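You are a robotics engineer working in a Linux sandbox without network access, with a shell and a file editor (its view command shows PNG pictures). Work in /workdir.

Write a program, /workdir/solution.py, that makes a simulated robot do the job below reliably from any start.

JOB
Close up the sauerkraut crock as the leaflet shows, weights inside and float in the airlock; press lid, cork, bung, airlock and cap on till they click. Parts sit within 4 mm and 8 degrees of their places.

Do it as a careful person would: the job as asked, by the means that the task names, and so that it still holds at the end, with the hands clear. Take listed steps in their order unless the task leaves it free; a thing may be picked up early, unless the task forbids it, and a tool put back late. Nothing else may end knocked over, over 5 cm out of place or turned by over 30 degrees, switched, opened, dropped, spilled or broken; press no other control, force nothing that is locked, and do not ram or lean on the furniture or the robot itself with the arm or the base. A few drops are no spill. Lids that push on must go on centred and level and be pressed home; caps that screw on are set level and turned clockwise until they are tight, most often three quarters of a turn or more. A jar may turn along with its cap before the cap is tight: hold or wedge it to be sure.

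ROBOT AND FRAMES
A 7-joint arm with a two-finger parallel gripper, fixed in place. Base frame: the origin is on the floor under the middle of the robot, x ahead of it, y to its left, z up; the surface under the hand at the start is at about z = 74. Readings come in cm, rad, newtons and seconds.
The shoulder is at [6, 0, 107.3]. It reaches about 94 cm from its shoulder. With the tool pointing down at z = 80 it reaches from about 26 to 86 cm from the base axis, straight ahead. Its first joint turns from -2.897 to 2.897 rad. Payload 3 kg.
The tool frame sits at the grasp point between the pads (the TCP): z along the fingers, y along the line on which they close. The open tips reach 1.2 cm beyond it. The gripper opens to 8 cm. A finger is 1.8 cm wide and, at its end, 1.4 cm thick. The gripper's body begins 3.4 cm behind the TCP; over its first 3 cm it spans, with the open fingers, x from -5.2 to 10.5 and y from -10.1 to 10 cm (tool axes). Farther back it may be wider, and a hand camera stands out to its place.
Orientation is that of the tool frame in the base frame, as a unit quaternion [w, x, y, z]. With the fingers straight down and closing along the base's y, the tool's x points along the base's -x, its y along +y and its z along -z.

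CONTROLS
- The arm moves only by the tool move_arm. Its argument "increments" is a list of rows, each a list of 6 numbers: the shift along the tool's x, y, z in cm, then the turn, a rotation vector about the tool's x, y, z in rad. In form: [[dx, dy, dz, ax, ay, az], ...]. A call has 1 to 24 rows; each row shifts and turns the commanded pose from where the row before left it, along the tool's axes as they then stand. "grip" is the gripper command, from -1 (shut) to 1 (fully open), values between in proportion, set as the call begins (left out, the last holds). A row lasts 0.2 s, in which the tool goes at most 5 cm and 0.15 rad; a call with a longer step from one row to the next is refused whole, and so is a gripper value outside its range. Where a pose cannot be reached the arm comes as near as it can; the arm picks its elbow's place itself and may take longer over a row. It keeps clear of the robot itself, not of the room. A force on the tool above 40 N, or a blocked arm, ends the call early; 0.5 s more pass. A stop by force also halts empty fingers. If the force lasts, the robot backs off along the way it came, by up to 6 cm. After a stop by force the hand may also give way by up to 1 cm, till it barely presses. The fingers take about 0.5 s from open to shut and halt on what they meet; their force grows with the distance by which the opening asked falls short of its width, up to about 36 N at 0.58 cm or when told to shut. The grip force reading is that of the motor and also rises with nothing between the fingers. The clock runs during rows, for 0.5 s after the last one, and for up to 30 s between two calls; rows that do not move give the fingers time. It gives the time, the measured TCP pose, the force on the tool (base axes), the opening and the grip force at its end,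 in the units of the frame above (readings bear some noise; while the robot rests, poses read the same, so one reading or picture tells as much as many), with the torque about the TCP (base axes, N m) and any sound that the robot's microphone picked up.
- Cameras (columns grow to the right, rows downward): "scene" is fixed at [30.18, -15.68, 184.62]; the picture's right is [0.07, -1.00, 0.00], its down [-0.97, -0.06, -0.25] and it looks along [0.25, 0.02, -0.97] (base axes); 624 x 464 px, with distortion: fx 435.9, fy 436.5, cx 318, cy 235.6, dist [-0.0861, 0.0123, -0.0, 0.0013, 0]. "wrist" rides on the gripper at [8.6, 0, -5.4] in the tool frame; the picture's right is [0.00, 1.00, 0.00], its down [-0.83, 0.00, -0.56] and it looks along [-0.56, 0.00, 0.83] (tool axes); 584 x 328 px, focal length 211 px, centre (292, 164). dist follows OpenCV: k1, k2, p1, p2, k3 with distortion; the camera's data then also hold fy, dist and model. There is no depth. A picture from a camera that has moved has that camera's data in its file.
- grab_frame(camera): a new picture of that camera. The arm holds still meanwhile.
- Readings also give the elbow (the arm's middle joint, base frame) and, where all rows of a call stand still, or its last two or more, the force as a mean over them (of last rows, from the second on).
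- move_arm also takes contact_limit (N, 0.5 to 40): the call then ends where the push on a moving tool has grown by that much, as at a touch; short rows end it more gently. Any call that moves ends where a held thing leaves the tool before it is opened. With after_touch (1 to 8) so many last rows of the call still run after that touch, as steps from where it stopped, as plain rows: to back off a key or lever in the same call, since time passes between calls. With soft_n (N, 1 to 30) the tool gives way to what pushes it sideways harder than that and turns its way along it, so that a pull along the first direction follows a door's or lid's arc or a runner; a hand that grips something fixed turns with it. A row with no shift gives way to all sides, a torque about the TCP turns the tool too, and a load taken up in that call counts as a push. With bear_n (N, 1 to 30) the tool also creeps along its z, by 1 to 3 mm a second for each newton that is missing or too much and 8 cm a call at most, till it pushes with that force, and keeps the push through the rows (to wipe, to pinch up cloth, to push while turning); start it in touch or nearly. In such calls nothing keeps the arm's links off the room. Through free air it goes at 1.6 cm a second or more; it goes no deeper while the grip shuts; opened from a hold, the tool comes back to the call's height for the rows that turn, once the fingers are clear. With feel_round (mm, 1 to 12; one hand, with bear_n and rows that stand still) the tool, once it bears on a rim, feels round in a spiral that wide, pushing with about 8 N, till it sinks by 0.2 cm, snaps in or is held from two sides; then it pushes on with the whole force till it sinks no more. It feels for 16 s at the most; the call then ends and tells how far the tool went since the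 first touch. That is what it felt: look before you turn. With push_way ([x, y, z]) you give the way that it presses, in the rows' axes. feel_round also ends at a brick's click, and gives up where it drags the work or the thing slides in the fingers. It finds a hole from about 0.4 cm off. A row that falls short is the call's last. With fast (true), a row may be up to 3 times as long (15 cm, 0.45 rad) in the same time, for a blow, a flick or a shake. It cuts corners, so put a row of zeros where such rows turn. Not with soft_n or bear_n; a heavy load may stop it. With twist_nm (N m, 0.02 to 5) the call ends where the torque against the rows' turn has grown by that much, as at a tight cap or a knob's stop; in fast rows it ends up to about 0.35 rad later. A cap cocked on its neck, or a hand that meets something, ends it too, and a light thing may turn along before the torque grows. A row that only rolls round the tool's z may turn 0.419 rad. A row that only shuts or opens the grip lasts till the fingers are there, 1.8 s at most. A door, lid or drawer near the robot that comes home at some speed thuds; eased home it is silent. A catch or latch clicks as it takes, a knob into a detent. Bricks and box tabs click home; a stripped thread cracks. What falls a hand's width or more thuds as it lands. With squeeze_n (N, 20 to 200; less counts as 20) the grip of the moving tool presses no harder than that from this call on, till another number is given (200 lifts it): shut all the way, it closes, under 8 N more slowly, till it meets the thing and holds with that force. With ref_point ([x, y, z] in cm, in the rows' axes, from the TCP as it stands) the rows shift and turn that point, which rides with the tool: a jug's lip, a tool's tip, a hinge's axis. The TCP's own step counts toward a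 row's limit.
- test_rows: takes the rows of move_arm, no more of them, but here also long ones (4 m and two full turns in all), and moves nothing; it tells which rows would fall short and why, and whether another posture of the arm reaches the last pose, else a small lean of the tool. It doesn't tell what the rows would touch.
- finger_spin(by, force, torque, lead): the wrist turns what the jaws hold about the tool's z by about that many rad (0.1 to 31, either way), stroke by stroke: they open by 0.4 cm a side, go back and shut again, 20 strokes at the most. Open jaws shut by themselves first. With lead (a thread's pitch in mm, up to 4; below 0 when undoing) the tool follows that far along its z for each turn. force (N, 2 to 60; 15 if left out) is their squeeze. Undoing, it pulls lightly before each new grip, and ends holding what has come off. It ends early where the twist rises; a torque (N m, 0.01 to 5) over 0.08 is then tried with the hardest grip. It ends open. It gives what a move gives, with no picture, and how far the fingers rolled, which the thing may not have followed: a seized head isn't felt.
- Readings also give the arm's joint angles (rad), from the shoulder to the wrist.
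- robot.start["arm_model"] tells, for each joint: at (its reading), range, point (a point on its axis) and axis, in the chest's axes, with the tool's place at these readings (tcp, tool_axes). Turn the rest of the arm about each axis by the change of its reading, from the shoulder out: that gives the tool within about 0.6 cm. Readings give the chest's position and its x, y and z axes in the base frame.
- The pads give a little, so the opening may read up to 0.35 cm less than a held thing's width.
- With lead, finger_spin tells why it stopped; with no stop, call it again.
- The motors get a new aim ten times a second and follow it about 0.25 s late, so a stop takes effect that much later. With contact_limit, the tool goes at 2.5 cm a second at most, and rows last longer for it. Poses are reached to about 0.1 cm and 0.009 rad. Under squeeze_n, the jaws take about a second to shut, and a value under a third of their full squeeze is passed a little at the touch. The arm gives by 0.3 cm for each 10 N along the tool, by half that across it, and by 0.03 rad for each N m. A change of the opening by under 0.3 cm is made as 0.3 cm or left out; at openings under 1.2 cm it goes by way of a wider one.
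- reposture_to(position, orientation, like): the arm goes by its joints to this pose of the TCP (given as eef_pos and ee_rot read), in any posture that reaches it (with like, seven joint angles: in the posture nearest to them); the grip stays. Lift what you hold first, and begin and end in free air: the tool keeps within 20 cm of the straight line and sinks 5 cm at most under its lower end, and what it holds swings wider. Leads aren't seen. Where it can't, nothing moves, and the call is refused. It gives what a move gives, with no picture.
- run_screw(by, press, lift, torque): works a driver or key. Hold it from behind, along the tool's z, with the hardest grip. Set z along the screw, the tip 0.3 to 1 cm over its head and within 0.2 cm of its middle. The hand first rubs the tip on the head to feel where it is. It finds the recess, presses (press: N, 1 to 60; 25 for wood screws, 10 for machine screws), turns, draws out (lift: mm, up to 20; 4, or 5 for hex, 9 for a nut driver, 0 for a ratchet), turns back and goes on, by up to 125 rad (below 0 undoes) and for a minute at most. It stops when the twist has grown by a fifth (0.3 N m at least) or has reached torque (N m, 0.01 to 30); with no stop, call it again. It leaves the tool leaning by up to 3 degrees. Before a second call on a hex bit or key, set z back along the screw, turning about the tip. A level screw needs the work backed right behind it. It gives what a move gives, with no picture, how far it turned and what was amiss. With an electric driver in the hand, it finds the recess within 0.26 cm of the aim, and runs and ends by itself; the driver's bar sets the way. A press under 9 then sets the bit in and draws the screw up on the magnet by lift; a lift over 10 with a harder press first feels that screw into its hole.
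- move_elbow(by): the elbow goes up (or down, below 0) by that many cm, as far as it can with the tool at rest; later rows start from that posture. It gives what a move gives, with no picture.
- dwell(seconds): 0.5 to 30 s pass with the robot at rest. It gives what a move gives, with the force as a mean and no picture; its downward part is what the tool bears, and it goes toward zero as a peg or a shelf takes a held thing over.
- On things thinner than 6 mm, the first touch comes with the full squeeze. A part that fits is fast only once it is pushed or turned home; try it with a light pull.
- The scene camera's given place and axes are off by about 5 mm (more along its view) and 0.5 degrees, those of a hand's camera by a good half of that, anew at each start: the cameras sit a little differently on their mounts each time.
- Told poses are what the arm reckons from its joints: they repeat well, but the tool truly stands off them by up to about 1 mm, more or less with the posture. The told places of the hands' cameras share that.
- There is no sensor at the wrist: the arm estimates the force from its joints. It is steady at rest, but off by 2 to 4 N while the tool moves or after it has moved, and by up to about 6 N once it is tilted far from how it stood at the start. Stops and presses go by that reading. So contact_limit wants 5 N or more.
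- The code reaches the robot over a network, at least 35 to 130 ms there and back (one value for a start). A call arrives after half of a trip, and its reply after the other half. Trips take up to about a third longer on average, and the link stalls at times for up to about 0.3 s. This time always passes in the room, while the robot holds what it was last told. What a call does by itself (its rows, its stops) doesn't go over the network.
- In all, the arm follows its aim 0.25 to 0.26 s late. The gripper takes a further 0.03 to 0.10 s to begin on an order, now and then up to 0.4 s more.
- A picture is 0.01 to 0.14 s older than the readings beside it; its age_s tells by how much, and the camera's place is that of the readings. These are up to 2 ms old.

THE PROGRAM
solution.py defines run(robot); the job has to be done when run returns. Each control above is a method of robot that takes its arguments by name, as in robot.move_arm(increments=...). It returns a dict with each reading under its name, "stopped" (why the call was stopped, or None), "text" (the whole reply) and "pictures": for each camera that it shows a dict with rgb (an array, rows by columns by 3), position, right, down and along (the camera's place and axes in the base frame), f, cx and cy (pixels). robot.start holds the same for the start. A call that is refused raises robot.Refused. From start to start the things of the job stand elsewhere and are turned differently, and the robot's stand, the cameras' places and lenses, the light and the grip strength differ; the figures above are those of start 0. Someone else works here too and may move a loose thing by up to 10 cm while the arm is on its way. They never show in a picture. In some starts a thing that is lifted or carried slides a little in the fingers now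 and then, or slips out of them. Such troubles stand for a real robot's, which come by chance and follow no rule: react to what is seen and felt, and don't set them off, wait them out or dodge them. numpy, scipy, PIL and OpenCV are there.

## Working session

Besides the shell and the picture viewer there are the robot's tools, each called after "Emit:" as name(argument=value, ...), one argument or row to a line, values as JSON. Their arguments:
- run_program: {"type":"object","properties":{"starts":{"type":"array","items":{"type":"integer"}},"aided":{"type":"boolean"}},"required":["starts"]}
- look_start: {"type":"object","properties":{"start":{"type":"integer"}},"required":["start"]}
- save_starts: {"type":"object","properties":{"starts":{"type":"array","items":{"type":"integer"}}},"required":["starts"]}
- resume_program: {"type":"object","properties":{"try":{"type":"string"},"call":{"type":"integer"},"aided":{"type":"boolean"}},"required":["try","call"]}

Start 0 reads:
clock: 0.0
eef_pos: [40.53, 26.65, 101.64]
ee_rot: [0.0, 0.0, 1.0, 0.0]
ft_force: [0.0, 0.0, 0.0]
ft_torque: [0.0, 0.0, 0.0]
gripper_width: 8.01
gripper_force: 0.0
joint angles: [0.649, -0.264, 0.007, 2.512, 0.002, 0.894, 0.656]
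elbow: [5.69, -0.11, 139.99]
chest position: [-0.02, -0.0, 107.31]
chest axes: [[1.0, 0.0, 0.0], [0.0, 1.0, 0.0], [0.0, 0.0, 1.0]]
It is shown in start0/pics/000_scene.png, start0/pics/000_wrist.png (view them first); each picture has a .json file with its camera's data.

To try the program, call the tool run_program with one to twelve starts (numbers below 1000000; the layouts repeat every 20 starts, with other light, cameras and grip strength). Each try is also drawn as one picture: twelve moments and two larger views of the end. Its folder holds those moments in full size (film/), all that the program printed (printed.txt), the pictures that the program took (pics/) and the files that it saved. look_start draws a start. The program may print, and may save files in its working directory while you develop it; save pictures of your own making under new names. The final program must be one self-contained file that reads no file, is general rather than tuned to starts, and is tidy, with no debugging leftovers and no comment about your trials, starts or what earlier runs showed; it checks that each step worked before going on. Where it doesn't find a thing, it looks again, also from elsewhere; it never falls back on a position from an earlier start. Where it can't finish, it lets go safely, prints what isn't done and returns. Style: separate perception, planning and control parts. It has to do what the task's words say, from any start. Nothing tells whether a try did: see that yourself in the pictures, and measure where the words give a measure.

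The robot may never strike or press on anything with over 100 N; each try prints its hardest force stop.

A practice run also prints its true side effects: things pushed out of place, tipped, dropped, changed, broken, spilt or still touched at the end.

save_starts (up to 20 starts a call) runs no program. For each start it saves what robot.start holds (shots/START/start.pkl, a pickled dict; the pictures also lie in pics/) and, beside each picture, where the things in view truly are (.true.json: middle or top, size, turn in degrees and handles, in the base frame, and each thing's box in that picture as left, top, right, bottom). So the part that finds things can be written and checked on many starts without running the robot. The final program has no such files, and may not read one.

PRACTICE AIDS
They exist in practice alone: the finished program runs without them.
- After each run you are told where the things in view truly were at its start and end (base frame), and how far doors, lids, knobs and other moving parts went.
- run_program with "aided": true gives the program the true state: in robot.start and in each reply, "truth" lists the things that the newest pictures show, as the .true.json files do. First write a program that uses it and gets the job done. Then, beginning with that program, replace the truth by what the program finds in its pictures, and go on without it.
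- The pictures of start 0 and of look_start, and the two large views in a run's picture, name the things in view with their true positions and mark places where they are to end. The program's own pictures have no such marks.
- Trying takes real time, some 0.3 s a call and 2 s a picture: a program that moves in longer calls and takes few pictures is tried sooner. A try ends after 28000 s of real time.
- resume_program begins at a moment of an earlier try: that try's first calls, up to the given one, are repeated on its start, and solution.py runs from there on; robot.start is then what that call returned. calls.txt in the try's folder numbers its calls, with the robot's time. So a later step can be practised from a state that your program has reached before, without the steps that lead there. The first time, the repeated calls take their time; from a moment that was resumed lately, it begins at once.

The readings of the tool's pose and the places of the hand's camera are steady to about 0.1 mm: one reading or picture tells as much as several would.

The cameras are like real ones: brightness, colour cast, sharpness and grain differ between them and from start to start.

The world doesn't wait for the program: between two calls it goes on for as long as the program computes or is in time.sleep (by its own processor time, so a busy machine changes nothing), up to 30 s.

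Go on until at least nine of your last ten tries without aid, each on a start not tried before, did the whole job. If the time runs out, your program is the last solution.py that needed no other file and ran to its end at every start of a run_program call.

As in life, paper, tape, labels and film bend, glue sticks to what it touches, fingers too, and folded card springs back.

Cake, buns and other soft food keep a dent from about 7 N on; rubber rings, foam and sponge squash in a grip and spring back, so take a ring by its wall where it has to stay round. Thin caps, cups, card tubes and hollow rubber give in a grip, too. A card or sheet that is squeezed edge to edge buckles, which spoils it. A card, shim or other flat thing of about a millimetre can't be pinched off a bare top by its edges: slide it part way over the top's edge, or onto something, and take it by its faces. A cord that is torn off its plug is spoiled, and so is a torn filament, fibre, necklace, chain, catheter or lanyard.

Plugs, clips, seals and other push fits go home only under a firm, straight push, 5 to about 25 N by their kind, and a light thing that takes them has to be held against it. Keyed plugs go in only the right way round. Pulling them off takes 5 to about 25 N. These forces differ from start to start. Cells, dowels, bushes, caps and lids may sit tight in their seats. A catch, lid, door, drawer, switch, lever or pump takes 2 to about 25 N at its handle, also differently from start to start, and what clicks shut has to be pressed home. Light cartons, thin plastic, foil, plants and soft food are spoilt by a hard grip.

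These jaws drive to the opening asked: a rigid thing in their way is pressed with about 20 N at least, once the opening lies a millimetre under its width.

```bash
cd /workdir; ls -laR . | head -50; cat start0/pics/*.json; nproc; free -g; python3 -V; python3 -c "import cv2, scipy, numpy; print(cv2.__version__, scipy.__version__, numpy.__version__)"
```

```text
.:
total 16
drwxr-xr-x  4 agent agent 4096 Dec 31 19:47 .
drwxr-xr-x 22 root  root  4096 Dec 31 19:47 ..
drwxr-xr-x  2 agent agent 4096 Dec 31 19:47 pics
drwxr-xr-x  3 agent agent 4096 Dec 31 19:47 start0

./pics:
total 8
drwxr-xr-x 2 agent agent 4096 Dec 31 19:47 .
drwxr-xr-x 4 agent agent 4096 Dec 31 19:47 ..

./start0:
total 12
drwxr-xr-x 3 agent agent 4096 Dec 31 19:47 .
drwxr-xr-x 4 agent agent 4096 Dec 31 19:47 ..
drwxr-xr-x 2 agent agent 4096 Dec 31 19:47 pics

./start0/pics:
total 696
drwxr-xr-x 2 agent agent   4096 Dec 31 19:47 .
drwxr-xr-x 3 agent agent   4096 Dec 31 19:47 ..
-rw-r--r-- 1 agent agent    270 Jan  1  1970 000_scene.json
-rw-r--r-- 1 agent agent 394297 Jan  1  1970 000_scene.png
-rw-r--r-- 1 agent agent    194 Jan  1  1970 000_wrist.json
-rw-r--r-- 1 agent agent 298797 Jan  1  1970 000_wrist.png
{"position": [30.18, -15.68, 184.62], "right": [0.065, -0.9979, 0.0], "down": [-0.9662, -0.0629, -0.25], "along": [0.2495, 0.0163, -0.9682], "f": 435.9, "cx": 318.0, "cy": 235.6, "fy": 436.5, "dist": [-0.0861, 0.0123, -0.0, 0.0013, 0], "model": "radial", "age_s": 0.049}{"position": [31.9, 26.49, 107.09], "right": [0.0013, 1.0, -0.0017], "down": [0.8274, -0.0002, 0.5616], "along": [0.5616, -0.0021, -0.8274], "f": 210.8, "cx": 292.0, "cy": 164.0, "age_s": 0.031}2
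               total        used        free      shared  buff/cache   available
Mem:               3           0           3           0           0           3
Swap:              0           0           0
Python 3.13.15
4.12.0 1.16.1 2.3.5
```

View /workdir/start0/pics/000_scene.png

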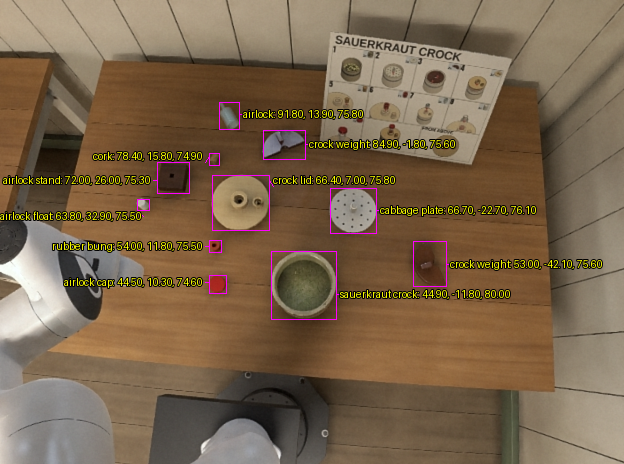

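View /workdir/start0/pics/000_wrist.png

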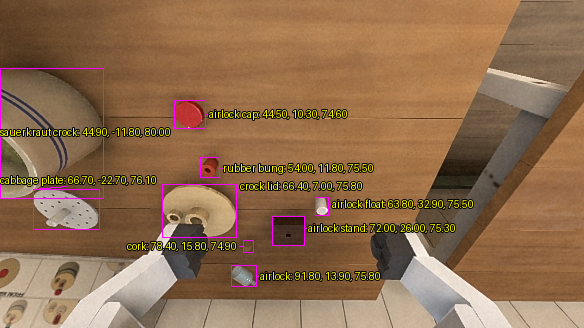

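Emit:
save_starts(
  starts=[0,1,2,3,4,5,6,7,8,9,10,11,12,13,14,15,16,17,18,19],
)

```text
shots/0: start.pkl, pics/000_scene.true.json, pics/000_wrist.true.json
shots/1: start.pkl, pics/000_scene.true.json, pics/000_wrist.true.json
shots/2: start.pkl, pics/000_scene.true.json, pics/000_wrist.true.json
shots/3: start.pkl, pics/000_scene.true.json, pics/000_wrist.true.json
shots/4: start.pkl, pics/000_scene.true.json, pics/000_wrist.true.json
shots/5: start.pkl, pics/000_scene.true.json, pics/000_wrist.true.json
shots/6: start.pkl, pics/000_scene.true.json, pics/000_wrist.true.json
shots/7: start.pkl, pics/000_scene.true.json, pics/000_wrist.true.json
shots/8: start.pkl, pics/000_scene.true.json, pics/000_wrist.true.json
shots/9: start.pkl, pics/000_scene.true.json, pics/000_wrist.true.json
shots/10: start.pkl, pics/000_scene.true.json, pics/000_wrist.true.json
shots/11: start.pkl, pics/000_scene.true.json, pics/000_wrist.true.json
shots/12: start.pkl, pics/000_scene.true.json, pics/000_wrist.true.json
shots/13: start.pkl, pics/000_scene.true.json, pics/000_wrist.true.json
shots/14: start.pkl, pics/000_scene.true.json, pics/000_wrist.true.json
shots/15: start.pkl, pics/000_scene.true.json, pics/000_wrist.true.json
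shots/16: start.pkl, pics/000_scene.true.json, pics/000_wrist.true.json
shots/17: start.pkl, pics/000_scene.true.json, pics/000_wrist.true.json
shots/18: start.pkl, pics/000_scene.true.json, pics/000_wrist.true.json
shots/19: start.pkl, pics/000_scene.true.json, pics/000_wrist.true.json
```

```bash
cd /workdir; ls -laR shots/0; cat shots/0/pics/000_scene.true.json; echo; python3 -c "
import pickle
d=pickle.load(open('shots/0/start.pkl','rb'))
for k,v in d.items():
    if k=='pictures':
        for c,p in v.items():
            print(c,{a:(b if a!='rgb' else b.shape) for a,b in p.items()})
    else: print(k,v)
"
```

```text
shots/0:
total 1428
drwxr-xr-x  3 agent agent    4096 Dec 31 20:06 .
drwxr-xr-x 22 agent agent    4096 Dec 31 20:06 ..
drwxr-xr-x  2 agent agent    4096 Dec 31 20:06 pics
-rw-r--r--  1 agent agent 1446068 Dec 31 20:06 start.pkl

shots/0/pics:
total 708
drwxr-xr-x 2 agent agent   4096 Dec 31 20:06 .
drwxr-xr-x 3 agent agent   4096 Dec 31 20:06 ..
-rw-r--r-- 1 agent agent    270 Jan  1  1970 000_scene.json
-rw-r--r-- 1 agent agent 392668 Jan  1  1970 000_scene.png
-rw-r--r-- 1 agent agent   1823 Jan  1  1970 000_scene.true.json
-rw-r--r-- 1 agent agent    194 Jan  1  1970 000_wrist.json
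-rw-r--r-- 1 agent agent 304453 Jan  1  1970 000_wrist.png
-rw-r--r-- 1 agent agent   1760 Jan  1  1970 000_wrist.true.json
{"time_s": 0.0, "things": [{"name": "sauerkraut crock", "centre": [44.9, -11.8, 80.0], "size": [14.6, 14.6, 12.0], "yaw": -174.0, "tilt": 0, "foot_top_z": [74.0, 86.0], "box": [271, 251, 336, 319]}, {"name": "cabbage plate", "centre": [66.7, -22.7, 76.1], "size": [12.2, 12.2, 4.2], "yaw": -179.0, "tilt": 0, "foot_top_z": [74.0, 78.2], "box": [330, 188, 376, 233]}, {"name": "crock weight", "centre": [53.0, -42.1, 75.6], "size": [12.0, 5.8, 3.2], "yaw": 24.0, "tilt": 0, "foot_top_z": [74.0, 77.2], "box": [413, 241, 446, 286]}, {"name": "crock weight", "centre": [84.9, -1.8, 75.6], "size": [12.0, 5.8, 3.2], "yaw": -61.0, "tilt": 0, "foot_top_z": [74.0, 77.2], "box": [263, 130, 305, 159]}, {"name": "airlock float", "centre": [63.8, 32.9, 75.5], "size": [2.2, 2.2, 3.0], "yaw": 179.0, "tilt": 0, "foot_top_z": [74.0, 77.0], "box": [137, 199, 149, 210]}, {"name": "crock lid", "centre": [66.4, 7.0, 75.8], "size": [15.2, 15.2, 3.6], "yaw": -91.0, "tilt": 0, "foot_top_z": [74.0, 77.6], "box": [212, 175, 269, 230]}, {"name": "cork", "centre": [78.4, 15.8, 74.9], "size": [2.1, 2.1, 2.7], "yaw": -17.0, "tilt": 85, "foot_top_z": [73.8, 76.1], "box": [209, 153, 219, 165]}, {"name": "rubber bung", "centre": [54.0, 11.8, 75.5], "size": [2.6, 2.6, 2.9], "yaw": 134.0, "tilt": 0, "foot_top_z": [74.0, 76.9], "box": [209, 240, 221, 252]}, {"name": "airlock", "centre": [91.8, 13.9, 75.8], "size": [3.6, 3.6, 8.0], "yaw": 124.0, "tilt": 90, "foot_top_z": [73.8, 77.8], "box": [219, 102, 239, 129]}, {"name": "airlock cap", "centre": [44.5, 10.3, 74.6], "size": [4.3, 4.3, 1.3], "yaw": 118.0, "tilt": 0, "foot_top_z": [74.0, 75.3], "box": [209, 275, 226, 293]}, {"name": "airlock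 stand", "centre": [72.0, 26.0, 75.3], "size": [7.0, 7.0, 2.6], "yaw": -90.0, "tilt": 0, "foot_top_z": [74.0, 76.6], "box": [157, 162, 189, 193]}]}
stopped None
text clock: 0.0
eef_pos: [40.53, 26.65, 101.64]
ee_rot: [0.0, 0.0, 1.0, 0.0]
ft_force: [0.0, 0.0, 0.0]
ft_torque: [0.0, 0.0, 0.0]
gripper_width: 8.01
gripper_force: 0.0
joint angles: [0.649, -0.264, 0.007, 2.512, 0.002, 0.894, 0.656]
elbow: [5.69, -0.11, 139.99]
chest position: [-0.02, -0.0, 107.31]
chest axes: [[1.0, 0.0, 0.0], [0.0, 1.0, 0.0], [0.0, 0.0, 1.0]]
clock 0.0
eef_pos [40.53, 26.65, 101.64]
ee_rot [0.0, 0.0, 1.0, 0.0]
ft_force [0.0, 0.0, 0.0]
ft_torque [0.0, 0.0, 0.0]
gripper_width 8.01
gripper_force 0.0
joint angles [0.649, -0.264, 0.007, 2.512, 0.002, 0.894, 0.656]
elbow [5.69, -0.11, 139.99]
chest position [-0.02, -0.0, 107.31]
chest axes [[1.0, 0.0, 0.0], [0.0, 1.0, 0.0], [0.0, 0.0, 1.0]]
scene {'position': array([ 30.18, -15.68, 184.62]), 'right': array([ 0.065 , -0.9979,  0.    ]), 'down': array([-0.9662, -0.0629, -0.25  ]), 'along': array([ 0.2495,  0.0163, -0.9682]), 'f': 435.9, 'cx': 318.0, 'cy': 235.6, 'fy': 436.5, 'dist': array([-0.0861,  0.0123, -0.    ,  0.0013,  0.    ]), 'model': 'radial', 'age_s': 0.049, 'rgb': (464, 624, 3)}
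wrist {'position': array([ 31.9 ,  26.49, 107.09]), 'right': array([ 0.0013,  1.    , -0.0017]), 'down': array([ 8.274e-01, -2.000e-04,  5.616e-01]), 'along': array([ 0.5616, -0.0021, -0.8274]), 'f': 210.8, 'cx': 292.0, 'cy': 164.0, 'age_s': 0.031, 'rgb': (328, 584, 3)}
arm_model {'at': [0.64961, -0.26389, 0.0075, 2.51135, 0.00244, 0.89413, 0.65555], 'range': [[-2.86234, 2.86234], [-1.72788, 1.72788], [-2.86234, 2.86234], [0.10472, 3.03687], [-2.86234, 2.86234], [-0.57596, 3.12414], [-3.64774, 2.07694]], 'point': [[6.0, 0.0, 0.0], [6.0, 0.0, 0.0], [-0.56, -4.99, 30.51], [5.74, -0.12, 32.66], [33.56, 21.29, 15.04], [33.56, 21.29, 15.04], [40.53, 26.65, 4.34]], 'axis': [[0.0, 0.0, 1.0], [-0.6049, 0.7963, 0.0], [-0.2077, -0.1578, 0.9654], [-0.6107, 0.7919, -0.002], [0.6181, 0.4751, -0.6262], [-0.6095, 0.7928, -0.0001], [0.0, -0.0002, -1.0]], 'slides': [False, False, False, False, False, False, False], 'tcp': [40.53, 26.65, -5.66], 'tool_axes': [[-1.0, 0.0001, 0.0], [0.0001, 1.0, -0.0002], [0.0, -0.0002, -1.0]]}
```

```bash
cd /workdir; mkdir -p dev view; cat > dev/common.py <<'E'
import pickle, json, numpy as np, cv2
def load(s):
    return pickle.load(open(f'/workdir/shots/{s}/start.pkl','rb'))
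def truth(s,cam='scene'):
    return json.load(open(f'/workdir/shots/{s}/pics/000_{cam}.true.json'))['things']
def save(name,rgb):
    cv2.imwrite('/workdir/view/'+name+'.png',cv2.cvtColor(np.ascontiguousarray(rgb).astype(np.uint8),cv2.COLOR_RGB2BGR))
def up(im,k,interp=cv2.INTER_CUBIC): return cv2.resize(im,None,fx=k,fy=k,interpolation=interp)
E
cd dev; python3 -c "
from common import *
for s in range(20):
    d=load(s); print('---',s,d['eef_pos'],d['ee_rot'],d['chest position'],d['pictures']['scene']['position'],d['pictures']['scene']['along'].round(2),d['pictures']['scene']['rgb'].shape,d['pictures']['scene']['f'],d['pictures']['wrist']['rgb'].shape,d['pictures']['wrist']['f'], d['pictures']['wrist'].get('dist'))
    for t in truth(s): print('   ',t['name'],t['centre'],t['size'],t['yaw'],t['tilt'],t['foot_top_z'], {k:v for k,v in t.items() if k not in ('name','centre','size','yaw','tilt','foot_top_z','box')})
"
```

```text
--- 0 [40.53, 26.65, 101.64] [0.0, 0.0, 1.0, 0.0] [-0.02, -0.0, 107.31] [ 30.18 -15.68 184.62] [ 0.25  0.02 -0.97] (464, 624, 3) 435.9 (328, 584, 3) 210.8 None
    sauerkraut crock [44.9, -11.8, 80.0] [14.6, 14.6, 12.0] -174.0 0 [74.0, 86.0] {}
    cabbage plate [66.7, -22.7, 76.1] [12.2, 12.2, 4.2] -179.0 0 [74.0, 78.2] {}
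    crock weight [53.0, -42.1, 75.6] [12.0, 5.8, 3.2] 24.0 0 [74.0, 77.2] {}
    crock weight [84.9, -1.8, 75.6] [12.0, 5.8, 3.2] -61.0 0 [74.0, 77.2] {}
    airlock float [63.8, 32.9, 75.5] [2.2, 2.2, 3.0] 179.0 0 [74.0, 77.0] {}
    crock lid [66.4, 7.0, 75.8] [15.2, 15.2, 3.6] -91.0 0 [74.0, 77.6] {}
    cork [78.4, 15.8, 74.9] [2.1, 2.1, 2.7] -17.0 85 [73.8, 76.1] {}
    rubber bung [54.0, 11.8, 75.5] [2.6, 2.6, 2.9] 134.0 0 [74.0, 76.9] {}
    airlock [91.8, 13.9, 75.8] [3.6, 3.6, 8.0] 124.0 90 [73.8, 77.8] {}
    airlock cap [44.5, 10.3, 74.6] [4.3, 4.3, 1.3] 118.0 0 [74.0, 75.3] {}
    airlock stand [72.0, 26.0, 75.3] [7.0, 7.0, 2.6] -90.0 0 [74.0, 76.6] {}
--- 1 [20.17, 49.16, 102.51] [-0.002, 0.0, 1.0, 0.0] [0.01, 0.01, 107.3] [ 15.22  35.42 193.31] [ 0.17  0.06 -0.98] (464, 624, 3) 386.2 (328, 584, 3) 210.8 None
    sauerkraut crock [46.3, 53.5, 80.0] [14.6, 14.6, 12.0] -45.0 0 [74.0, 86.0] {}
    cabbage plate [40.7, 34.9, 76.1] [12.2, 12.2, 4.2] 125.0 0 [74.0, 78.2] {}
    crock weight [65.3, 22.3, 75.6] [12.0, 5.8, 3.2] -64.0 0 [74.0, 77.2] {}
    crock weight [63.4, 43.6, 75.6] [12.0, 5.8, 3.2] -67.0 0 [74.0, 77.2] {}
    airlock float [14.7, 45.1, 75.5] [2.2, 2.2, 3.0] 94.0 0 [74.0, 77.0] {}
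    crock lid [27.5, 47.5, 75.8] [15.2, 15.2, 3.6] 135.0 0 [74.0, 77.6] {}
    cork [1.8, 69.2, 74.9] [2.1, 2.1, 2.7] -88.0 85 [73.8, 76.1] {}
    rubber bung [3.9, 57.4, 75.5] [2.6, 2.6, 2.9] 133.0 0 [74.0, 76.9] {}
    airlock [58.3, 71.1, 75.8] [3.6, 3.6, 8.0] 32.0 90 [73.8, 77.8] {}
    airlock cap [11.0, 83.9, 74.6] [4.3, 4.3, 1.3] -19.0 0 [74.0, 75.3] {}
    airlock stand [25.5, 83.4, 75.3] [7.0, 7.0, 2.6] -45.0 0 [74.0, 76.6] {}
--- 2 [34.63, 36.63, 111.5] [0.001, -0.003, 1.0, -0.001] [0.01, -0.0, 107.28] [ 31.76 -21.94 180.83] [ 0.27  0.19 -0.94] (464, 624, 3) 485.2 (328, 584, 3) 210.8 None
    sauerkraut crock [56.5, -5.4, 80.0] [14.6, 14.6, 12.0] 98.0 0 [74.0, 86.0] {}
    cabbage plate [49.0, -26.0, 76.1] [12.2, 12.2, 4.2] -153.0 0 [74.0, 78.2] {}
    crock weight [69.5, -35.2, 75.6] [12.0, 5.8, 3.2] -38.0 0 [74.0, 77.2] {}
    crock weight [75.5, -12.1, 75.6] [12.0, 5.8, 3.2] 107.0 0 [74.0, 77.2] {}
    airlock float [75.0, 24.6, 75.5] [2.2, 2.2, 3.0] 104.0 0 [74.0, 77.0] {}
    crock lid [60.8, 14.4, 75.8] [15.2, 15.2, 3.6] -163.0 0 [74.0, 77.6] {}
    cork [62.4, 32.0, 74.9] [2.1, 2.1, 2.7] -156.0 85 [73.8, 76.1] {}
    rubber bung [74.4, 9.3, 75.5] [2.6, 2.6, 2.9] 70.0 0 [74.0, 76.9] {}
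    airlock [57.3, 40.9, 75.8] [3.6, 3.6, 8.0] -72.0 90 [73.8, 77.8] {}
    airlock cap [46.3, 18.9, 74.6] [4.3, 4.3, 1.3] 32.0 0 [74.0, 75.3] {}
--- 3 [38.91, 28.91, 104.47] [0.001, -0.001, 1.0, -0.001] [0.01, 0.02, 107.28] [ 31.77  -9.77 187.06] [ 0.23  0.02 -0.97] (464, 624, 3) 542.9 (328, 584, 3) 210.8 None
    sauerkraut crock [64.9, -4.7, 80.0] [14.6, 14.6, 12.0] -103.0 0 [74.0, 86.0] {}
    cabbage plate [45.2, -16.3, 76.1] [12.2, 12.2, 4.2] -35.0 0 [74.0, 78.2] {}
    crock weight [71.2, -40.2, 75.6] [12.0, 5.8, 3.2] 173.0 0 [74.0, 77.2] {}
    crock weight [72.3, -27.9, 75.6] [12.0, 5.8, 3.2] -82.0 0 [74.0, 77.2] {}
    airlock float [51.2, 9.8, 75.5] [2.2, 2.2, 3.0] -71.0 0 [74.0, 77.0] {}
    crock lid [66.6, 14.5, 75.8] [15.2, 15.2, 3.6] -98.0 0 [74.0, 77.6] {}
    cork [47.8, 20.2, 74.9] [2.1, 2.1, 2.7] -163.0 85 [73.8, 76.1] {}
    rubber bung [88.5, 20.1, 75.5] [2.6, 2.6, 2.9] -149.0 0 [74.0, 76.9] {}
    airlock [55.6, 31.9, 75.8] [3.6, 3.6, 8.0] -16.0 90 [73.8, 77.8] {}
    airlock cap [74.1, 42.1, 74.6] [4.3, 4.3, 1.3] -132.0 0 [74.0, 75.3] {}
    airlock stand [72.0, 31.0, 75.3] [7.0, 7.0, 2.6] -90.0 0 [74.0, 76.6] {}
--- 4 [39.85, 39.31, 104.48] [0.0, 0.0, 1.0, 0.0] [0.01, 0.01, 107.31] [ 39.13 -15.5  183.8 ] [ 0.15  0.09 -0.98] (464, 624, 3) 490.8 (328, 584, 3) 210.8 None
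    sauerkraut crock [53.4, 1.2, 80.0] [14.6, 14.6, 12.0] 7.0 0 [74.0, 86.0] {}
    cabbage plate [53.7, -17.5, 76.1] [12.2, 12.2, 4.2] -118.0 0 [74.0, 78.2] {}
    crock weight [65.8, -36.9, 75.6] [12.0, 5.8, 3.2] 174.0 0 [74.0, 77.2] {}
    crock weight [74.1, -11.7, 75.6] [12.0, 5.8, 3.2] -114.0 0 [74.0, 77.2] {}
    airlock float [76.1, 9.6, 75.5] [2.2, 2.2, 3.0] -93.0 0 [74.0, 77.0] {}
    crock lid [63.9, 27.1, 75.8] [15.2, 15.2, 3.6] -89.0 0 [74.0, 77.6] {}
    cork [67.8, 9.8, 74.9] [2.1, 2.1, 2.7] 23.0 85 [73.8, 76.1] {}
    rubber bung [44.0, 40.8, 75.5] [2.6, 2.6, 2.9] -19.0 0 [74.0, 76.9] {}
    airlock [42.9, 15.2, 75.8] [3.6, 3.6, 8.0] -178.0 90 [73.8, 77.8] {}
    airlock cap [59.0, 48.4, 74.6] [4.3, 4.3, 1.3] -179.0 0 [74.0, 75.3] {}
    airlock stand [72.0, 41.0, 75.3] [7.0, 7.0, 2.6] -90.0 0 [74.0, 76.6] {}
--- 5 [40.74, 33.18, 103.49] [0.0, 0.0, 1.0, 0.0] [-0.01, 0.01, 107.3] [ 34.44 -23.45 191.13] [ 0.14  0.19 -0.97] (464, 624, 3) 434.2 (328, 584, 3) 210.8 None
    sauerkraut crock [56.2, -3.6, 80.0] [14.6, 14.6, 12.0] -90.0 0 [74.0, 86.0] {}
    cabbage plate [51.9, -26.6, 76.1] [12.2, 12.2, 4.2] 76.0 0 [74.0, 78.2] {}
    crock weight [60.0, -43.1, 75.6] [12.0, 5.8, 3.2] -152.0 0 [74.0, 77.2] {}
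    crock weight [70.8, -17.9, 75.6] [12.0, 5.8, 3.2] 84.0 0 [74.0, 77.2] {}
    airlock float [63.4, 32.2, 75.5] [2.2, 2.2, 3.0] 156.0 0 [74.0, 77.0] {}
    crock lid [59.9, 17.6, 75.8] [15.2, 15.2, 3.6] -92.0 0 [74.0, 77.6] {}
    cork [45.9, 37.3, 74.9] [2.1, 2.1, 2.7] 175.0 85 [73.8, 76.1] {}
    rubber bung [46.4, 21.2, 75.5] [2.6, 2.6, 2.9] 66.0 0 [74.0, 76.9] {}
    airlock [74.9, 3.5, 75.8] [3.6, 3.6, 8.0] 26.0 90 [73.8, 77.8] {}
    airlock cap [72.6, 46.6, 74.6] [4.3, 4.3, 1.3] 28.0 0 [74.0, 75.3] {}
    airlock stand [72.0, 36.0, 75.3] [7.0, 7.0, 2.6] -90.0 0 [74.0, 76.6] {}
--- 6 [44.74, -5.13, 108.79] [0.0, -0.001, 1.0, 0.0] [0.0, -0.01, 107.31] [ 58.23   0.86 185.26] [-0.02  0.25 -0.97] (464, 624, 3) 437.2 (328, 584, 3) 210.8 None
    sauerkraut crock [55.4, 39.1, 80.0] [14.6, 14.6, 12.0] -40.0 0 [74.0, 86.0] {}
    cabbage plate [62.5, 13.1, 76.1] [12.2, 12.2, 4.2] -29.0 0 [74.0, 78.2] {}
    crock weight [90.0, 11.3, 75.6] [12.0, 5.8, 3.2] -128.0 0 [74.0, 77.2] {}
    crock weight [83.3, 28.7, 75.6] [12.0, 5.8, 3.2] -97.0 0 [74.0, 77.2] {}
    airlock float [47.7, 53.4, 75.5] [2.2, 2.2, 3.0] -53.0 0 [74.0, 77.0] {}
    crock lid [11.1, 55.8, 75.8] [15.2, 15.2, 3.6] -88.0 0 [74.0, 77.6] {}
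    cork [46.7, 59.3, 74.9] [2.1, 2.1, 2.7] 74.0 85 [73.8, 76.1] {}
    rubber bung [30.6, 47.5, 75.5] [2.6, 2.6, 2.9] -21.0 0 [74.0, 76.9] {}
    airlock [38.8, 56.4, 75.8] [3.6, 3.6, 8.0] 74.0 90 [73.8, 77.8] {}
    airlock cap [31.7, 65.7, 74.6] [4.3, 4.3, 1.3] 34.0 0 [74.0, 75.3] {}
--- 7 [48.91, -9.93, 102.52] [0.0, 0.0, 1.0, 0.0] [0.0, 0.01, 107.29] [ 35.76   7.24 186.71] [ 0.17 -0.05 -0.98] (464, 624, 3) 431.6 (328, 584, 3) 210.8 None
    sauerkraut crock [70.4, 10.7, 80.0] [14.6, 14.6, 12.0] 89.0 0 [74.0, 86.0] {}
    cabbage plate [47.9, -11.6, 76.1] [12.2, 12.2, 4.2] 96.0 0 [74.0, 78.2] {}
    crock weight [56.9, -34.8, 75.6] [12.0, 5.8, 3.2] -61.0 0 [74.0, 77.2] {}
    crock weight [72.5, -14.8, 75.6] [12.0, 5.8, 3.2] -129.0 0 [74.0, 77.2] {}
    airlock float [53.5, 43.4, 75.5] [2.2, 2.2, 3.0] -61.0 0 [74.0, 77.0] {}
    crock lid [44.6, 22.0, 75.8] [15.2, 15.2, 3.6] 102.0 0 [74.0, 77.6] {}
    cork [49.5, 0.7, 74.9] [2.1, 2.1, 2.7] -46.0 85 [73.8, 76.1] {}
    rubber bung [63.7, 38.1, 75.5] [2.6, 2.6, 2.9] -122.0 0 [74.0, 76.9] {}
    airlock [74.3, 42.6, 78.0] [3.6, 3.6, 8.0] 84.0 0 [74.0, 82.0] {}
    airlock cap [74.7, 24.2, 74.6] [4.3, 4.3, 1.3] 113.0 0 [74.0, 75.3] {}
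--- 8 [39.12, -28.69, 106.32] [-0.001, 0.001, 1.0, 0.0] [0.01, -0.02, 107.31] [  7.01   0.78 213.36] [ 0.35 -0.13 -0.93] (464, 624, 3) 573.1 (328, 584, 3) 210.8 None
    sauerkraut crock [71.2, -8.3, 80.0] [14.6, 14.6, 12.0] 11.0 0 [74.0, 86.0] {}
    cabbage plate [67.9, -33.1, 76.1] [12.2, 12.2, 4.2] 156.0 0 [74.0, 78.2] {}
    crock weight [54.0, -53.1, 75.6] [12.0, 5.8, 3.2] -14.0 0 [74.0, 77.2] {}
    crock weight [48.7, -15.4, 75.6] [12.0, 5.8, 3.2] 96.0 0 [74.0, 77.2] {}
    airlock float [58.9, -7.4, 75.5] [2.2, 2.2, 3.0] 76.0 0 [74.0, 77.0] {}
    crock lid [65.9, 11.5, 75.8] [15.2, 15.2, 3.6] -99.0 0 [74.0, 77.6] {}
    cork [56.4, 28.8, 74.9] [2.1, 2.1, 2.7] -1.0 85 [73.8, 76.1] {}
    rubber bung [35.7, 15.9, 75.5] [2.6, 2.6, 2.9] -165.0 0 [74.0, 76.9] {}
    airlock [49.1, 16.1, 75.8] [3.6, 3.6, 8.0] 20.0 90 [73.8, 77.8] {}
    airlock cap [40.6, 0.8, 74.6] [4.3, 4.3, 1.3] 42.0 0 [74.0, 75.3] {}
--- 9 [35.7, -32.89, 105.48] [0.0, 0.0, 1.0, 0.0] [-0.01, 0.01, 107.29] [ 11.81  13.91 215.45] [ 0.32 -0.15 -0.94] (464, 624, 3) 573.1 (328, 584, 3) 210.8 None
    sauerkraut crock [59.9, -6.8, 80.0] [14.6, 14.6, 12.0] -99.0 0 [74.0, 86.0] {}
    cabbage plate [52.9, -29.0, 76.1] [12.2, 12.2, 4.2] -98.0 0 [74.0, 78.2] {}
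    crock weight [67.5, -50.5, 75.6] [12.0, 5.8, 3.2] 115.0 0 [74.0, 77.2] {}
    crock weight [71.6, -25.8, 75.6] [12.0, 5.8, 3.2] -169.0 0 [74.0, 77.2] {}
    airlock float [75.2, -4.9, 75.5] [2.2, 2.2, 3.0] 116.0 0 [74.0, 77.0] {}
    crock lid [55.4, 16.5, 75.8] [15.2, 15.2, 3.6] -47.0 0 [74.0, 77.6] {}
    cork [70.7, 18.7, 74.9] [2.1, 2.1, 2.7] -55.0 85 [73.8, 76.1] {}
    rubber bung [84.1, 17.2, 75.5] [2.6, 2.6, 2.9] -38.0 0 [74.0, 76.9] {}
    airlock [42.2, 35.6, 75.8] [3.6, 3.6, 8.0] 146.0 90 [73.8, 77.8] {}
    airlock cap [75.6, 10.0, 74.6] [4.3, 4.3, 1.3] -124.0 0 [74.0, 75.3] {}
--- 10 [41.59, 12.73, 103.77] [0.001, -0.001, 1.0, 0.0] [0.01, -0.0, 107.3] [ 38.94  13.28 182.51] [ 0.2   0.12 -0.97] (464, 624, 3) 466.5 (328, 584, 3) 210.8 None
    sauerkraut crock [58.9, 30.4, 80.0] [14.6, 14.6, 12.0] 96.0 0 [74.0, 86.0] {}
    cabbage plate [71.0, 11.7, 76.1] [12.2, 12.2, 4.2] -45.0 0 [74.0, 78.2] {}
    crock weight [83.3, 4.9, 75.6] [12.0, 5.8, 3.2] -130.0 0 [74.0, 77.2] {}
    crock weight [82.3, 25.7, 75.6] [12.0, 5.8, 3.2] -37.0 0 [74.0, 77.2] {}
    airlock float [49.3, 66.8, 75.5] [2.2, 2.2, 3.0] 149.0 0 [74.0, 77.0] {}
    crock lid [66.3, 54.2, 75.8] [15.2, 15.2, 3.6] 150.0 0 [74.0, 77.6] {}
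    cork [34.8, 46.1, 74.9] [2.1, 2.1, 2.7] 93.0 85 [73.8, 76.1] {}
    rubber bung [36.9, 56.7, 75.5] [2.6, 2.6, 2.9] 23.0 0 [74.0, 76.9] {}
    airlock [44.6, 39.0, 75.8] [3.6, 3.6, 8.0] -132.0 90 [73.3, 78.3] {}
    airlock cap [41.0, 63.2, 74.6] [4.3, 4.3, 1.3] -47.0 0 [74.0, 75.3] {}
    airlock stand [49.2, 45.8, 75.3] [7.0, 7.0, 2.6] -70.0 0 [74.0, 76.6] {}
--- 11 [36.17, 35.83, 111.86] [0.0, 0.0, 1.0, 0.001] [-0.0, -0.0, 107.29] [ 36.39 -59.14 172.01] [ 0.18  0.48 -0.86] (464, 624, 3) 468.0 (328, 584, 3) 210.8 None
    sauerkraut crock [67.5, -2.7, 80.0] [14.6, 14.6, 12.0] 4.0 0 [74.0, 86.0] {}
    cabbage plate [46.8, -24.8, 76.1] [12.2, 12.2, 4.2] -46.0 0 [74.0, 78.2] {}
    crock weight [71.6, -45.0, 75.6] [12.0, 5.8, 3.2] 143.0 0 [74.0, 77.2] {}
    crock weight [73.3, -22.4, 75.6] [12.0, 5.8, 3.2] 43.0 0 [74.0, 77.2] {}
    airlock float [60.6, 8.9, 75.5] [2.2, 2.2, 3.0] -63.0 0 [74.0, 77.0] {}
    crock lid [74.8, 18.9, 75.8] [15.2, 15.2, 3.6] -24.0 0 [74.0, 77.6] {}
    cork [46.8, 8.9, 74.9] [2.1, 2.1, 2.7] 62.0 85 [73.8, 76.1] {}
    rubber bung [67.1, 50.6, 75.5] [2.6, 2.6, 2.9] 57.0 0 [74.0, 76.9] {}
    airlock [89.3, 26.1, 75.8] [3.6, 3.6, 8.0] 0.0 90 [73.8, 77.8] {}
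    airlock cap [52.6, 27.4, 74.6] [4.3, 4.3, 1.3] -75.0 0 [74.0, 75.3] {}
--- 12 [39.47, -12.07, 106.42] [0.002, 0.001, 1.0, -0.001] [-0.01, 0.0, 107.3] [ 40.22   9.17 189.96] [ 0.19  0.03 -0.98] (464, 624, 3) 473.7 (328, 584, 3) 210.8 None
    sauerkraut crock [58.2, 7.2, 80.0] [14.6, 14.6, 12.0] 87.0 0 [74.0, 86.0] {}
    cabbage plate [55.8, -12.6, 76.1] [12.2, 12.2, 4.2] -134.0 0 [74.0, 78.2] {}
    crock weight [70.0, -27.8, 75.6] [12.0, 5.8, 3.2] -1.0 0 [74.0, 77.2] {}
    crock weight [72.3, -2.1, 75.6] [12.0, 5.8, 3.2] -95.0 0 [74.0, 77.2] {}
    airlock float [84.2, 11.1, 75.5] [2.2, 2.2, 3.0] -142.0 0 [74.0, 77.0] {}
    crock lid [47.5, 31.1, 75.8] [15.2, 15.2, 3.6] -100.0 0 [74.0, 77.6] {}
    cork [53.5, 47.1, 74.9] [2.1, 2.1, 2.7] 3.0 85 [73.8, 76.1] {}
    rubber bung [58.6, 45.6, 75.5] [2.6, 2.6, 2.9] -108.0 0 [74.0, 76.9] {}
    airlock [64.6, 20.3, 75.8] [3.6, 3.6, 8.0] 77.0 90 [73.8, 77.8] {}
    airlock cap [91.1, 23.2, 74.6] [4.3, 4.3, 1.3] 39.0 0 [74.0, 75.3] {}
--- 13 [40.02, 8.99, 110.29] [-0.001, 0.001, 1.0, 0.0] [0.0, 0.01, 107.3] [ 39.86  25.69 188.94] [ 0.2  -0.24 -0.95] (464, 624, 3) 441.1 (328, 584, 3) 210.8 None
    sauerkraut crock [65.3, -2.4, 80.0] [14.6, 14.6, 12.0] -93.0 0 [74.0, 86.0] {}
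    cabbage plate [64.5, -22.1, 76.1] [12.2, 12.2, 4.2] 82.0 0 [74.0, 78.2] {}
    crock weight [65.4, -41.5, 75.6] [12.0, 5.8, 3.2] -104.0 0 [74.0, 77.2] {}
    crock weight [79.9, 22.6, 75.6] [12.0, 5.8, 3.2] -112.0 0 [74.0, 77.2] {}
    airlock float [56.9, 20.1, 75.5] [2.2, 2.2, 3.0] -106.0 0 [74.0, 77.0] {}
    crock lid [42.6, 17.6, 75.8] [15.2, 15.2, 3.6] -61.0 0 [74.0, 77.6] {}
    cork [58.9, 11.6, 74.9] [2.1, 2.1, 2.7] -103.0 85 [73.8, 76.1] {}
    rubber bung [70.5, 19.1, 75.5] [2.6, 2.6, 2.9] -25.0 0 [74.0, 76.9] {}
    airlock [72.2, 47.2, 75.8] [3.6, 3.6, 8.0] -162.0 90 [73.8, 77.8] {}
    airlock cap [47.8, 36.9, 74.6] [4.3, 4.3, 1.3] 136.0 0 [74.0, 75.3] {}
--- 14 [48.72, 17.42, 105.28] [0.0, 0.0, 1.0, 0.0] [-0.01, 0.0, 107.31] [ 16.86 -60.84 163.46] [ 0.42  0.49 -0.76] (464, 624, 3) 416.1 (328, 584, 3) 210.8 None
    sauerkraut crock [84.5, 10.5, 80.0] [14.6, 14.6, 12.0] -90.0 0 [74.0, 86.0] {}
    cabbage plate [45.3, -18.5, 76.1] [12.2, 12.2, 4.2] -168.0 0 [74.0, 78.2] {}
    crock weight [59.6, -49.6, 75.6] [12.0, 5.8, 3.2] 135.0 0 [74.0, 77.2] {}
    crock weight [74.0, -24.6, 75.6] [12.0, 5.8, 3.2] 83.0 0 [74.0, 77.2] {}
    airlock float [58.3, 11.5, 75.5] [2.2, 2.2, 3.0] -123.0 0 [74.0, 77.0] {}
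    crock lid [53.8, -1.3, 75.8] [15.2, 15.2, 3.6] -175.0 0 [74.0, 77.6] {}
    cork [47.6, 14.3, 74.9] [2.1, 2.1, 2.7] -123.0 85 [73.8, 76.1] {}
    rubber bung [52.8, 34.4, 75.5] [2.6, 2.6, 2.9] 70.0 0 [74.0, 76.9] {}
    airlock [85.1, 23.5, 75.8] [3.6, 3.6, 8.0] -93.0 90 [73.8, 77.8] {}
    airlock cap [70.5, 13.3, 74.6] [4.3, 4.3, 1.3] -147.0 0 [74.0, 75.3] {}
    airlock stand [72.0, 26.0, 75.3] [7.0, 7.0, 2.6] -90.0 0 [74.0, 76.6] {}
--- 15 [19.27, 32.64, 101.46] [0.0, 0.0, 1.0, 0.0] [0.0, -0.01, 107.31] [  8.16  33.73 183.  ] [ 0.36 -0.04 -0.93] (464, 624, 3) 380.6 (328, 584, 3) 210.8 None
    sauerkraut crock [58.7, 37.5, 80.0] [14.6, 14.6, 12.0] -45.0 0 [74.0, 86.0] {}
    cabbage plate [67.7, 22.8, 76.1] [12.2, 12.2, 4.2] 27.0 0 [74.0, 78.2] {}
    crock weight [74.5, 7.3, 75.6] [12.0, 5.8, 3.2] 18.0 0 [74.0, 77.2] {}
    crock weight [78.8, 37.4, 75.6] [12.0, 5.8, 3.2] 145.0 0 [74.0, 77.2] {}
    airlock float [18.7, 45.5, 75.5] [2.2, 2.2, 3.0] -141.0 0 [74.0, 77.0] {}
    crock lid [44.9, 52.7, 75.8] [15.2, 15.2, 3.6] -152.0 0 [74.0, 77.6] {}
    cork [22.6, 65.0, 74.9] [2.1, 2.1, 2.7] -130.0 85 [73.8, 76.1] {}
    rubber bung [25.2, 53.7, 75.5] [2.6, 2.6, 2.9] 119.0 0 [74.0, 76.9] {}
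    airlock [66.4, 58.0, 75.8] [3.6, 3.6, 8.0] 2.0 90 [73.8, 77.8] {}
    airlock cap [32.9, 61.5, 74.6] [4.3, 4.3, 1.3] 98.0 0 [74.0, 75.3] {}
--- 16 [49.14, -18.55, 105.96] [-0.002, 0.0, 1.0, -0.001] [0.01, -0.0, 107.28] [ -6.99  59.01 107.87] [ 0.73 -0.65 -0.2 ] (464, 624, 3) 487.1 (328, 584, 3) 210.8 None
    sauerkraut crock [64.8, -10.2, 80.0] [14.6, 14.6, 12.0] -91.0 0 [74.0, 86.0] {}
    cabbage plate [57.0, -27.9, 76.1] [12.2, 12.2, 4.2] -79.0 0 [74.0, 78.2] {}
    crock weight [63.3, -45.8, 75.6] [12.0, 5.8, 3.2] 39.0 0 [74.0, 77.2] {}
    crock weight [72.8, -31.6, 75.6] [12.0, 5.8, 3.2] -75.0 0 [74.0, 77.2] {}
    airlock float [64.4, 37.8, 75.5] [2.2, 2.2, 3.0] -76.0 0 [74.0, 77.0] {}
    crock lid [71.3, 7.6, 75.8] [15.2, 15.2, 3.6] 2.0 0 [74.0, 77.6] {}
    cork [57.1, 6.4, 74.9] [2.1, 2.1, 2.7] 178.0 85 [73.8, 76.1] {}
    rubber bung [58.9, 33.1, 75.5] [2.6, 2.6, 2.9] -103.0 0 [74.0, 76.9] {}
    airlock [83.9, 19.7, 75.8] [3.6, 3.6, 8.0] 87.0 90 [73.8, 77.8] {}
    airlock cap [43.0, 5.5, 74.6] [4.3, 4.3, 1.3] -144.0 0 [74.0, 75.3] {}
--- 17 [47.15, 19.1, 103.41] [0.001, 0.001, 1.0, 0.0] [-0.0, -0.0, 107.32] [ 36.79 -24.09 191.17] [ 0.23  0.14 -0.96] (464, 624, 3) 519.1 (328, 584, 3) 210.8 None
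    sauerkraut crock [59.8, -1.3, 80.0] [14.6, 14.6, 12.0] 107.0 0 [74.0, 86.0] {}
    cabbage plate [62.3, -40.4, 76.1] [12.2, 12.2, 4.2] 136.0 0 [74.0, 78.2] {}
    crock weight [76.6, -38.8, 75.6] [12.0, 5.8, 3.2] -90.0 0 [74.0, 77.2] {}
    crock weight [71.4, -22.7, 75.6] [12.0, 5.8, 3.2] -89.0 0 [74.0, 77.2] {}
    airlock float [83.1, -0.2, 75.5] [2.2, 2.2, 3.0] -128.0 0 [74.0, 77.0] {}
    crock lid [51.8, 36.9, 75.8] [15.2, 15.2, 3.6] 23.0 0 [74.0, 77.6] {}
    cork [44.7, 11.4, 74.9] [2.1, 2.1, 2.7] 101.0 85 [73.8, 76.1] {}
    rubber bung [65.6, 25.9, 75.5] [2.6, 2.6, 2.9] -94.0 0 [74.0, 76.9] {}
    airlock [78.5, -9.9, 75.8] [3.6, 3.6, 8.0] 42.0 90 [73.8, 77.8] {}
    airlock cap [84.9, 8.7, 74.6] [4.3, 4.3, 1.3] 57.0 0 [74.0, 75.3] {}
    airlock stand [72.0, 26.0, 75.3] [7.0, 7.0, 2.6] -90.0 0 [74.0, 76.6] {}
--- 18 [52.63, -8.52, 109.78] [0.0, 0.0, 1.0, 0.0] [-0.0, 0.01, 107.31] [ 35.67  13.57 188.25] [ 0.18 -0.11 -0.98] (464, 624, 3) 411.8 (328, 584, 3) 210.8 None
    sauerkraut crock [64.7, -5.0, 80.0] [14.6, 14.6, 12.0] 88.0 0 [74.0, 86.0] {}
    cabbage plate [43.0, -1.3, 76.1] [12.2, 12.2, 4.2] -56.0 0 [74.0, 78.2] {}
    crock weight [67.7, -40.9, 75.6] [12.0, 5.8, 3.2] -74.0 0 [74.0, 77.2] {}
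    crock weight [41.7, -22.1, 75.6] [12.0, 5.8, 3.2] -153.0 0 [74.0, 77.2] {}
    airlock float [56.9, 31.3, 75.5] [2.2, 2.2, 3.0] 51.0 0 [74.0, 77.0] {}
    crock lid [79.4, 14.1, 75.8] [15.2, 15.2, 3.6] -95.0 0 [74.0, 77.6] {}
    cork [60.1, 43.7, 74.9] [2.1, 2.1, 2.7] 124.0 85 [73.8, 76.1] {}
    rubber bung [58.0, 24.4, 75.5] [2.6, 2.6, 2.9] 51.0 0 [74.0, 76.9] {}
    airlock [42.0, 32.5, 75.8] [3.6, 3.6, 8.0] -140.0 90 [73.8, 77.8] {}
    airlock cap [76.4, 42.5, 74.6] [4.3, 4.3, 1.3] 144.0 0 [74.0, 75.3] {}
--- 19 [36.58, -31.88, 102.79] [0.0, 0.0, 1.0, 0.0] [-0.01, -0.0, 107.3] [ 25.87  -3.38 189.36] [ 0.25 -0.04 -0.97] (464, 624, 3) 508.8 (328, 584, 3) 210.8 None
    sauerkraut crock [67.5, -12.9, 80.0] [14.6, 14.6, 12.0] 7.0 0 [74.0, 86.0] {}
    cabbage plate [50.8, -35.0, 76.1] [12.2, 12.2, 4.2] 75.0 0 [74.0, 78.2] {}
    crock weight [69.2, -48.1, 75.6] [12.0, 5.8, 3.2] -152.0 0 [74.0, 77.2] {}
    crock weight [51.7, -18.3, 75.6] [12.0, 5.8, 3.2] -104.0 0 [74.0, 77.2] {}
    airlock float [46.1, 5.6, 75.5] [2.2, 2.2, 3.0] 18.0 0 [74.0, 77.0] {}
    crock lid [84.0, 17.4, 75.8] [15.2, 15.2, 3.6] -88.0 0 [74.0, 77.6] {}
    cork [55.1, -4.9, 74.9] [2.1, 2.1, 2.7] -74.0 85 [73.8, 76.1] {}
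    rubber bung [36.7, 19.0, 75.5] [2.6, 2.6, 2.9] -2.0 0 [74.0, 76.9] {}
    airlock [64.7, -0.8, 75.8] [3.6, 3.6, 8.0] -94.0 90 [73.8, 77.8] {}
    airlock cap [80.7, 34.6, 74.6] [4.3, 4.3, 1.3] 172.0 0 [74.0, 75.3] {}
```

```bash
cd /workdir/dev; python3 -c "
from common import *
for g in range(5):
    ims=[cv2.resize(load(s)['pictures']['scene']['rgb'],(936,696),interpolation=cv2.INTER_CUBIC) for s in range(4*g,4*g+4)]
    save(f'grid{g}',np.vstack([np.hstack(ims[:2]),np.hstack(ims[2:])]))
im=load(0)['pictures']['scene']['rgb']
save('leaf0',up(im[25:170,315:520],7))
"
```

```text
(no output)
```

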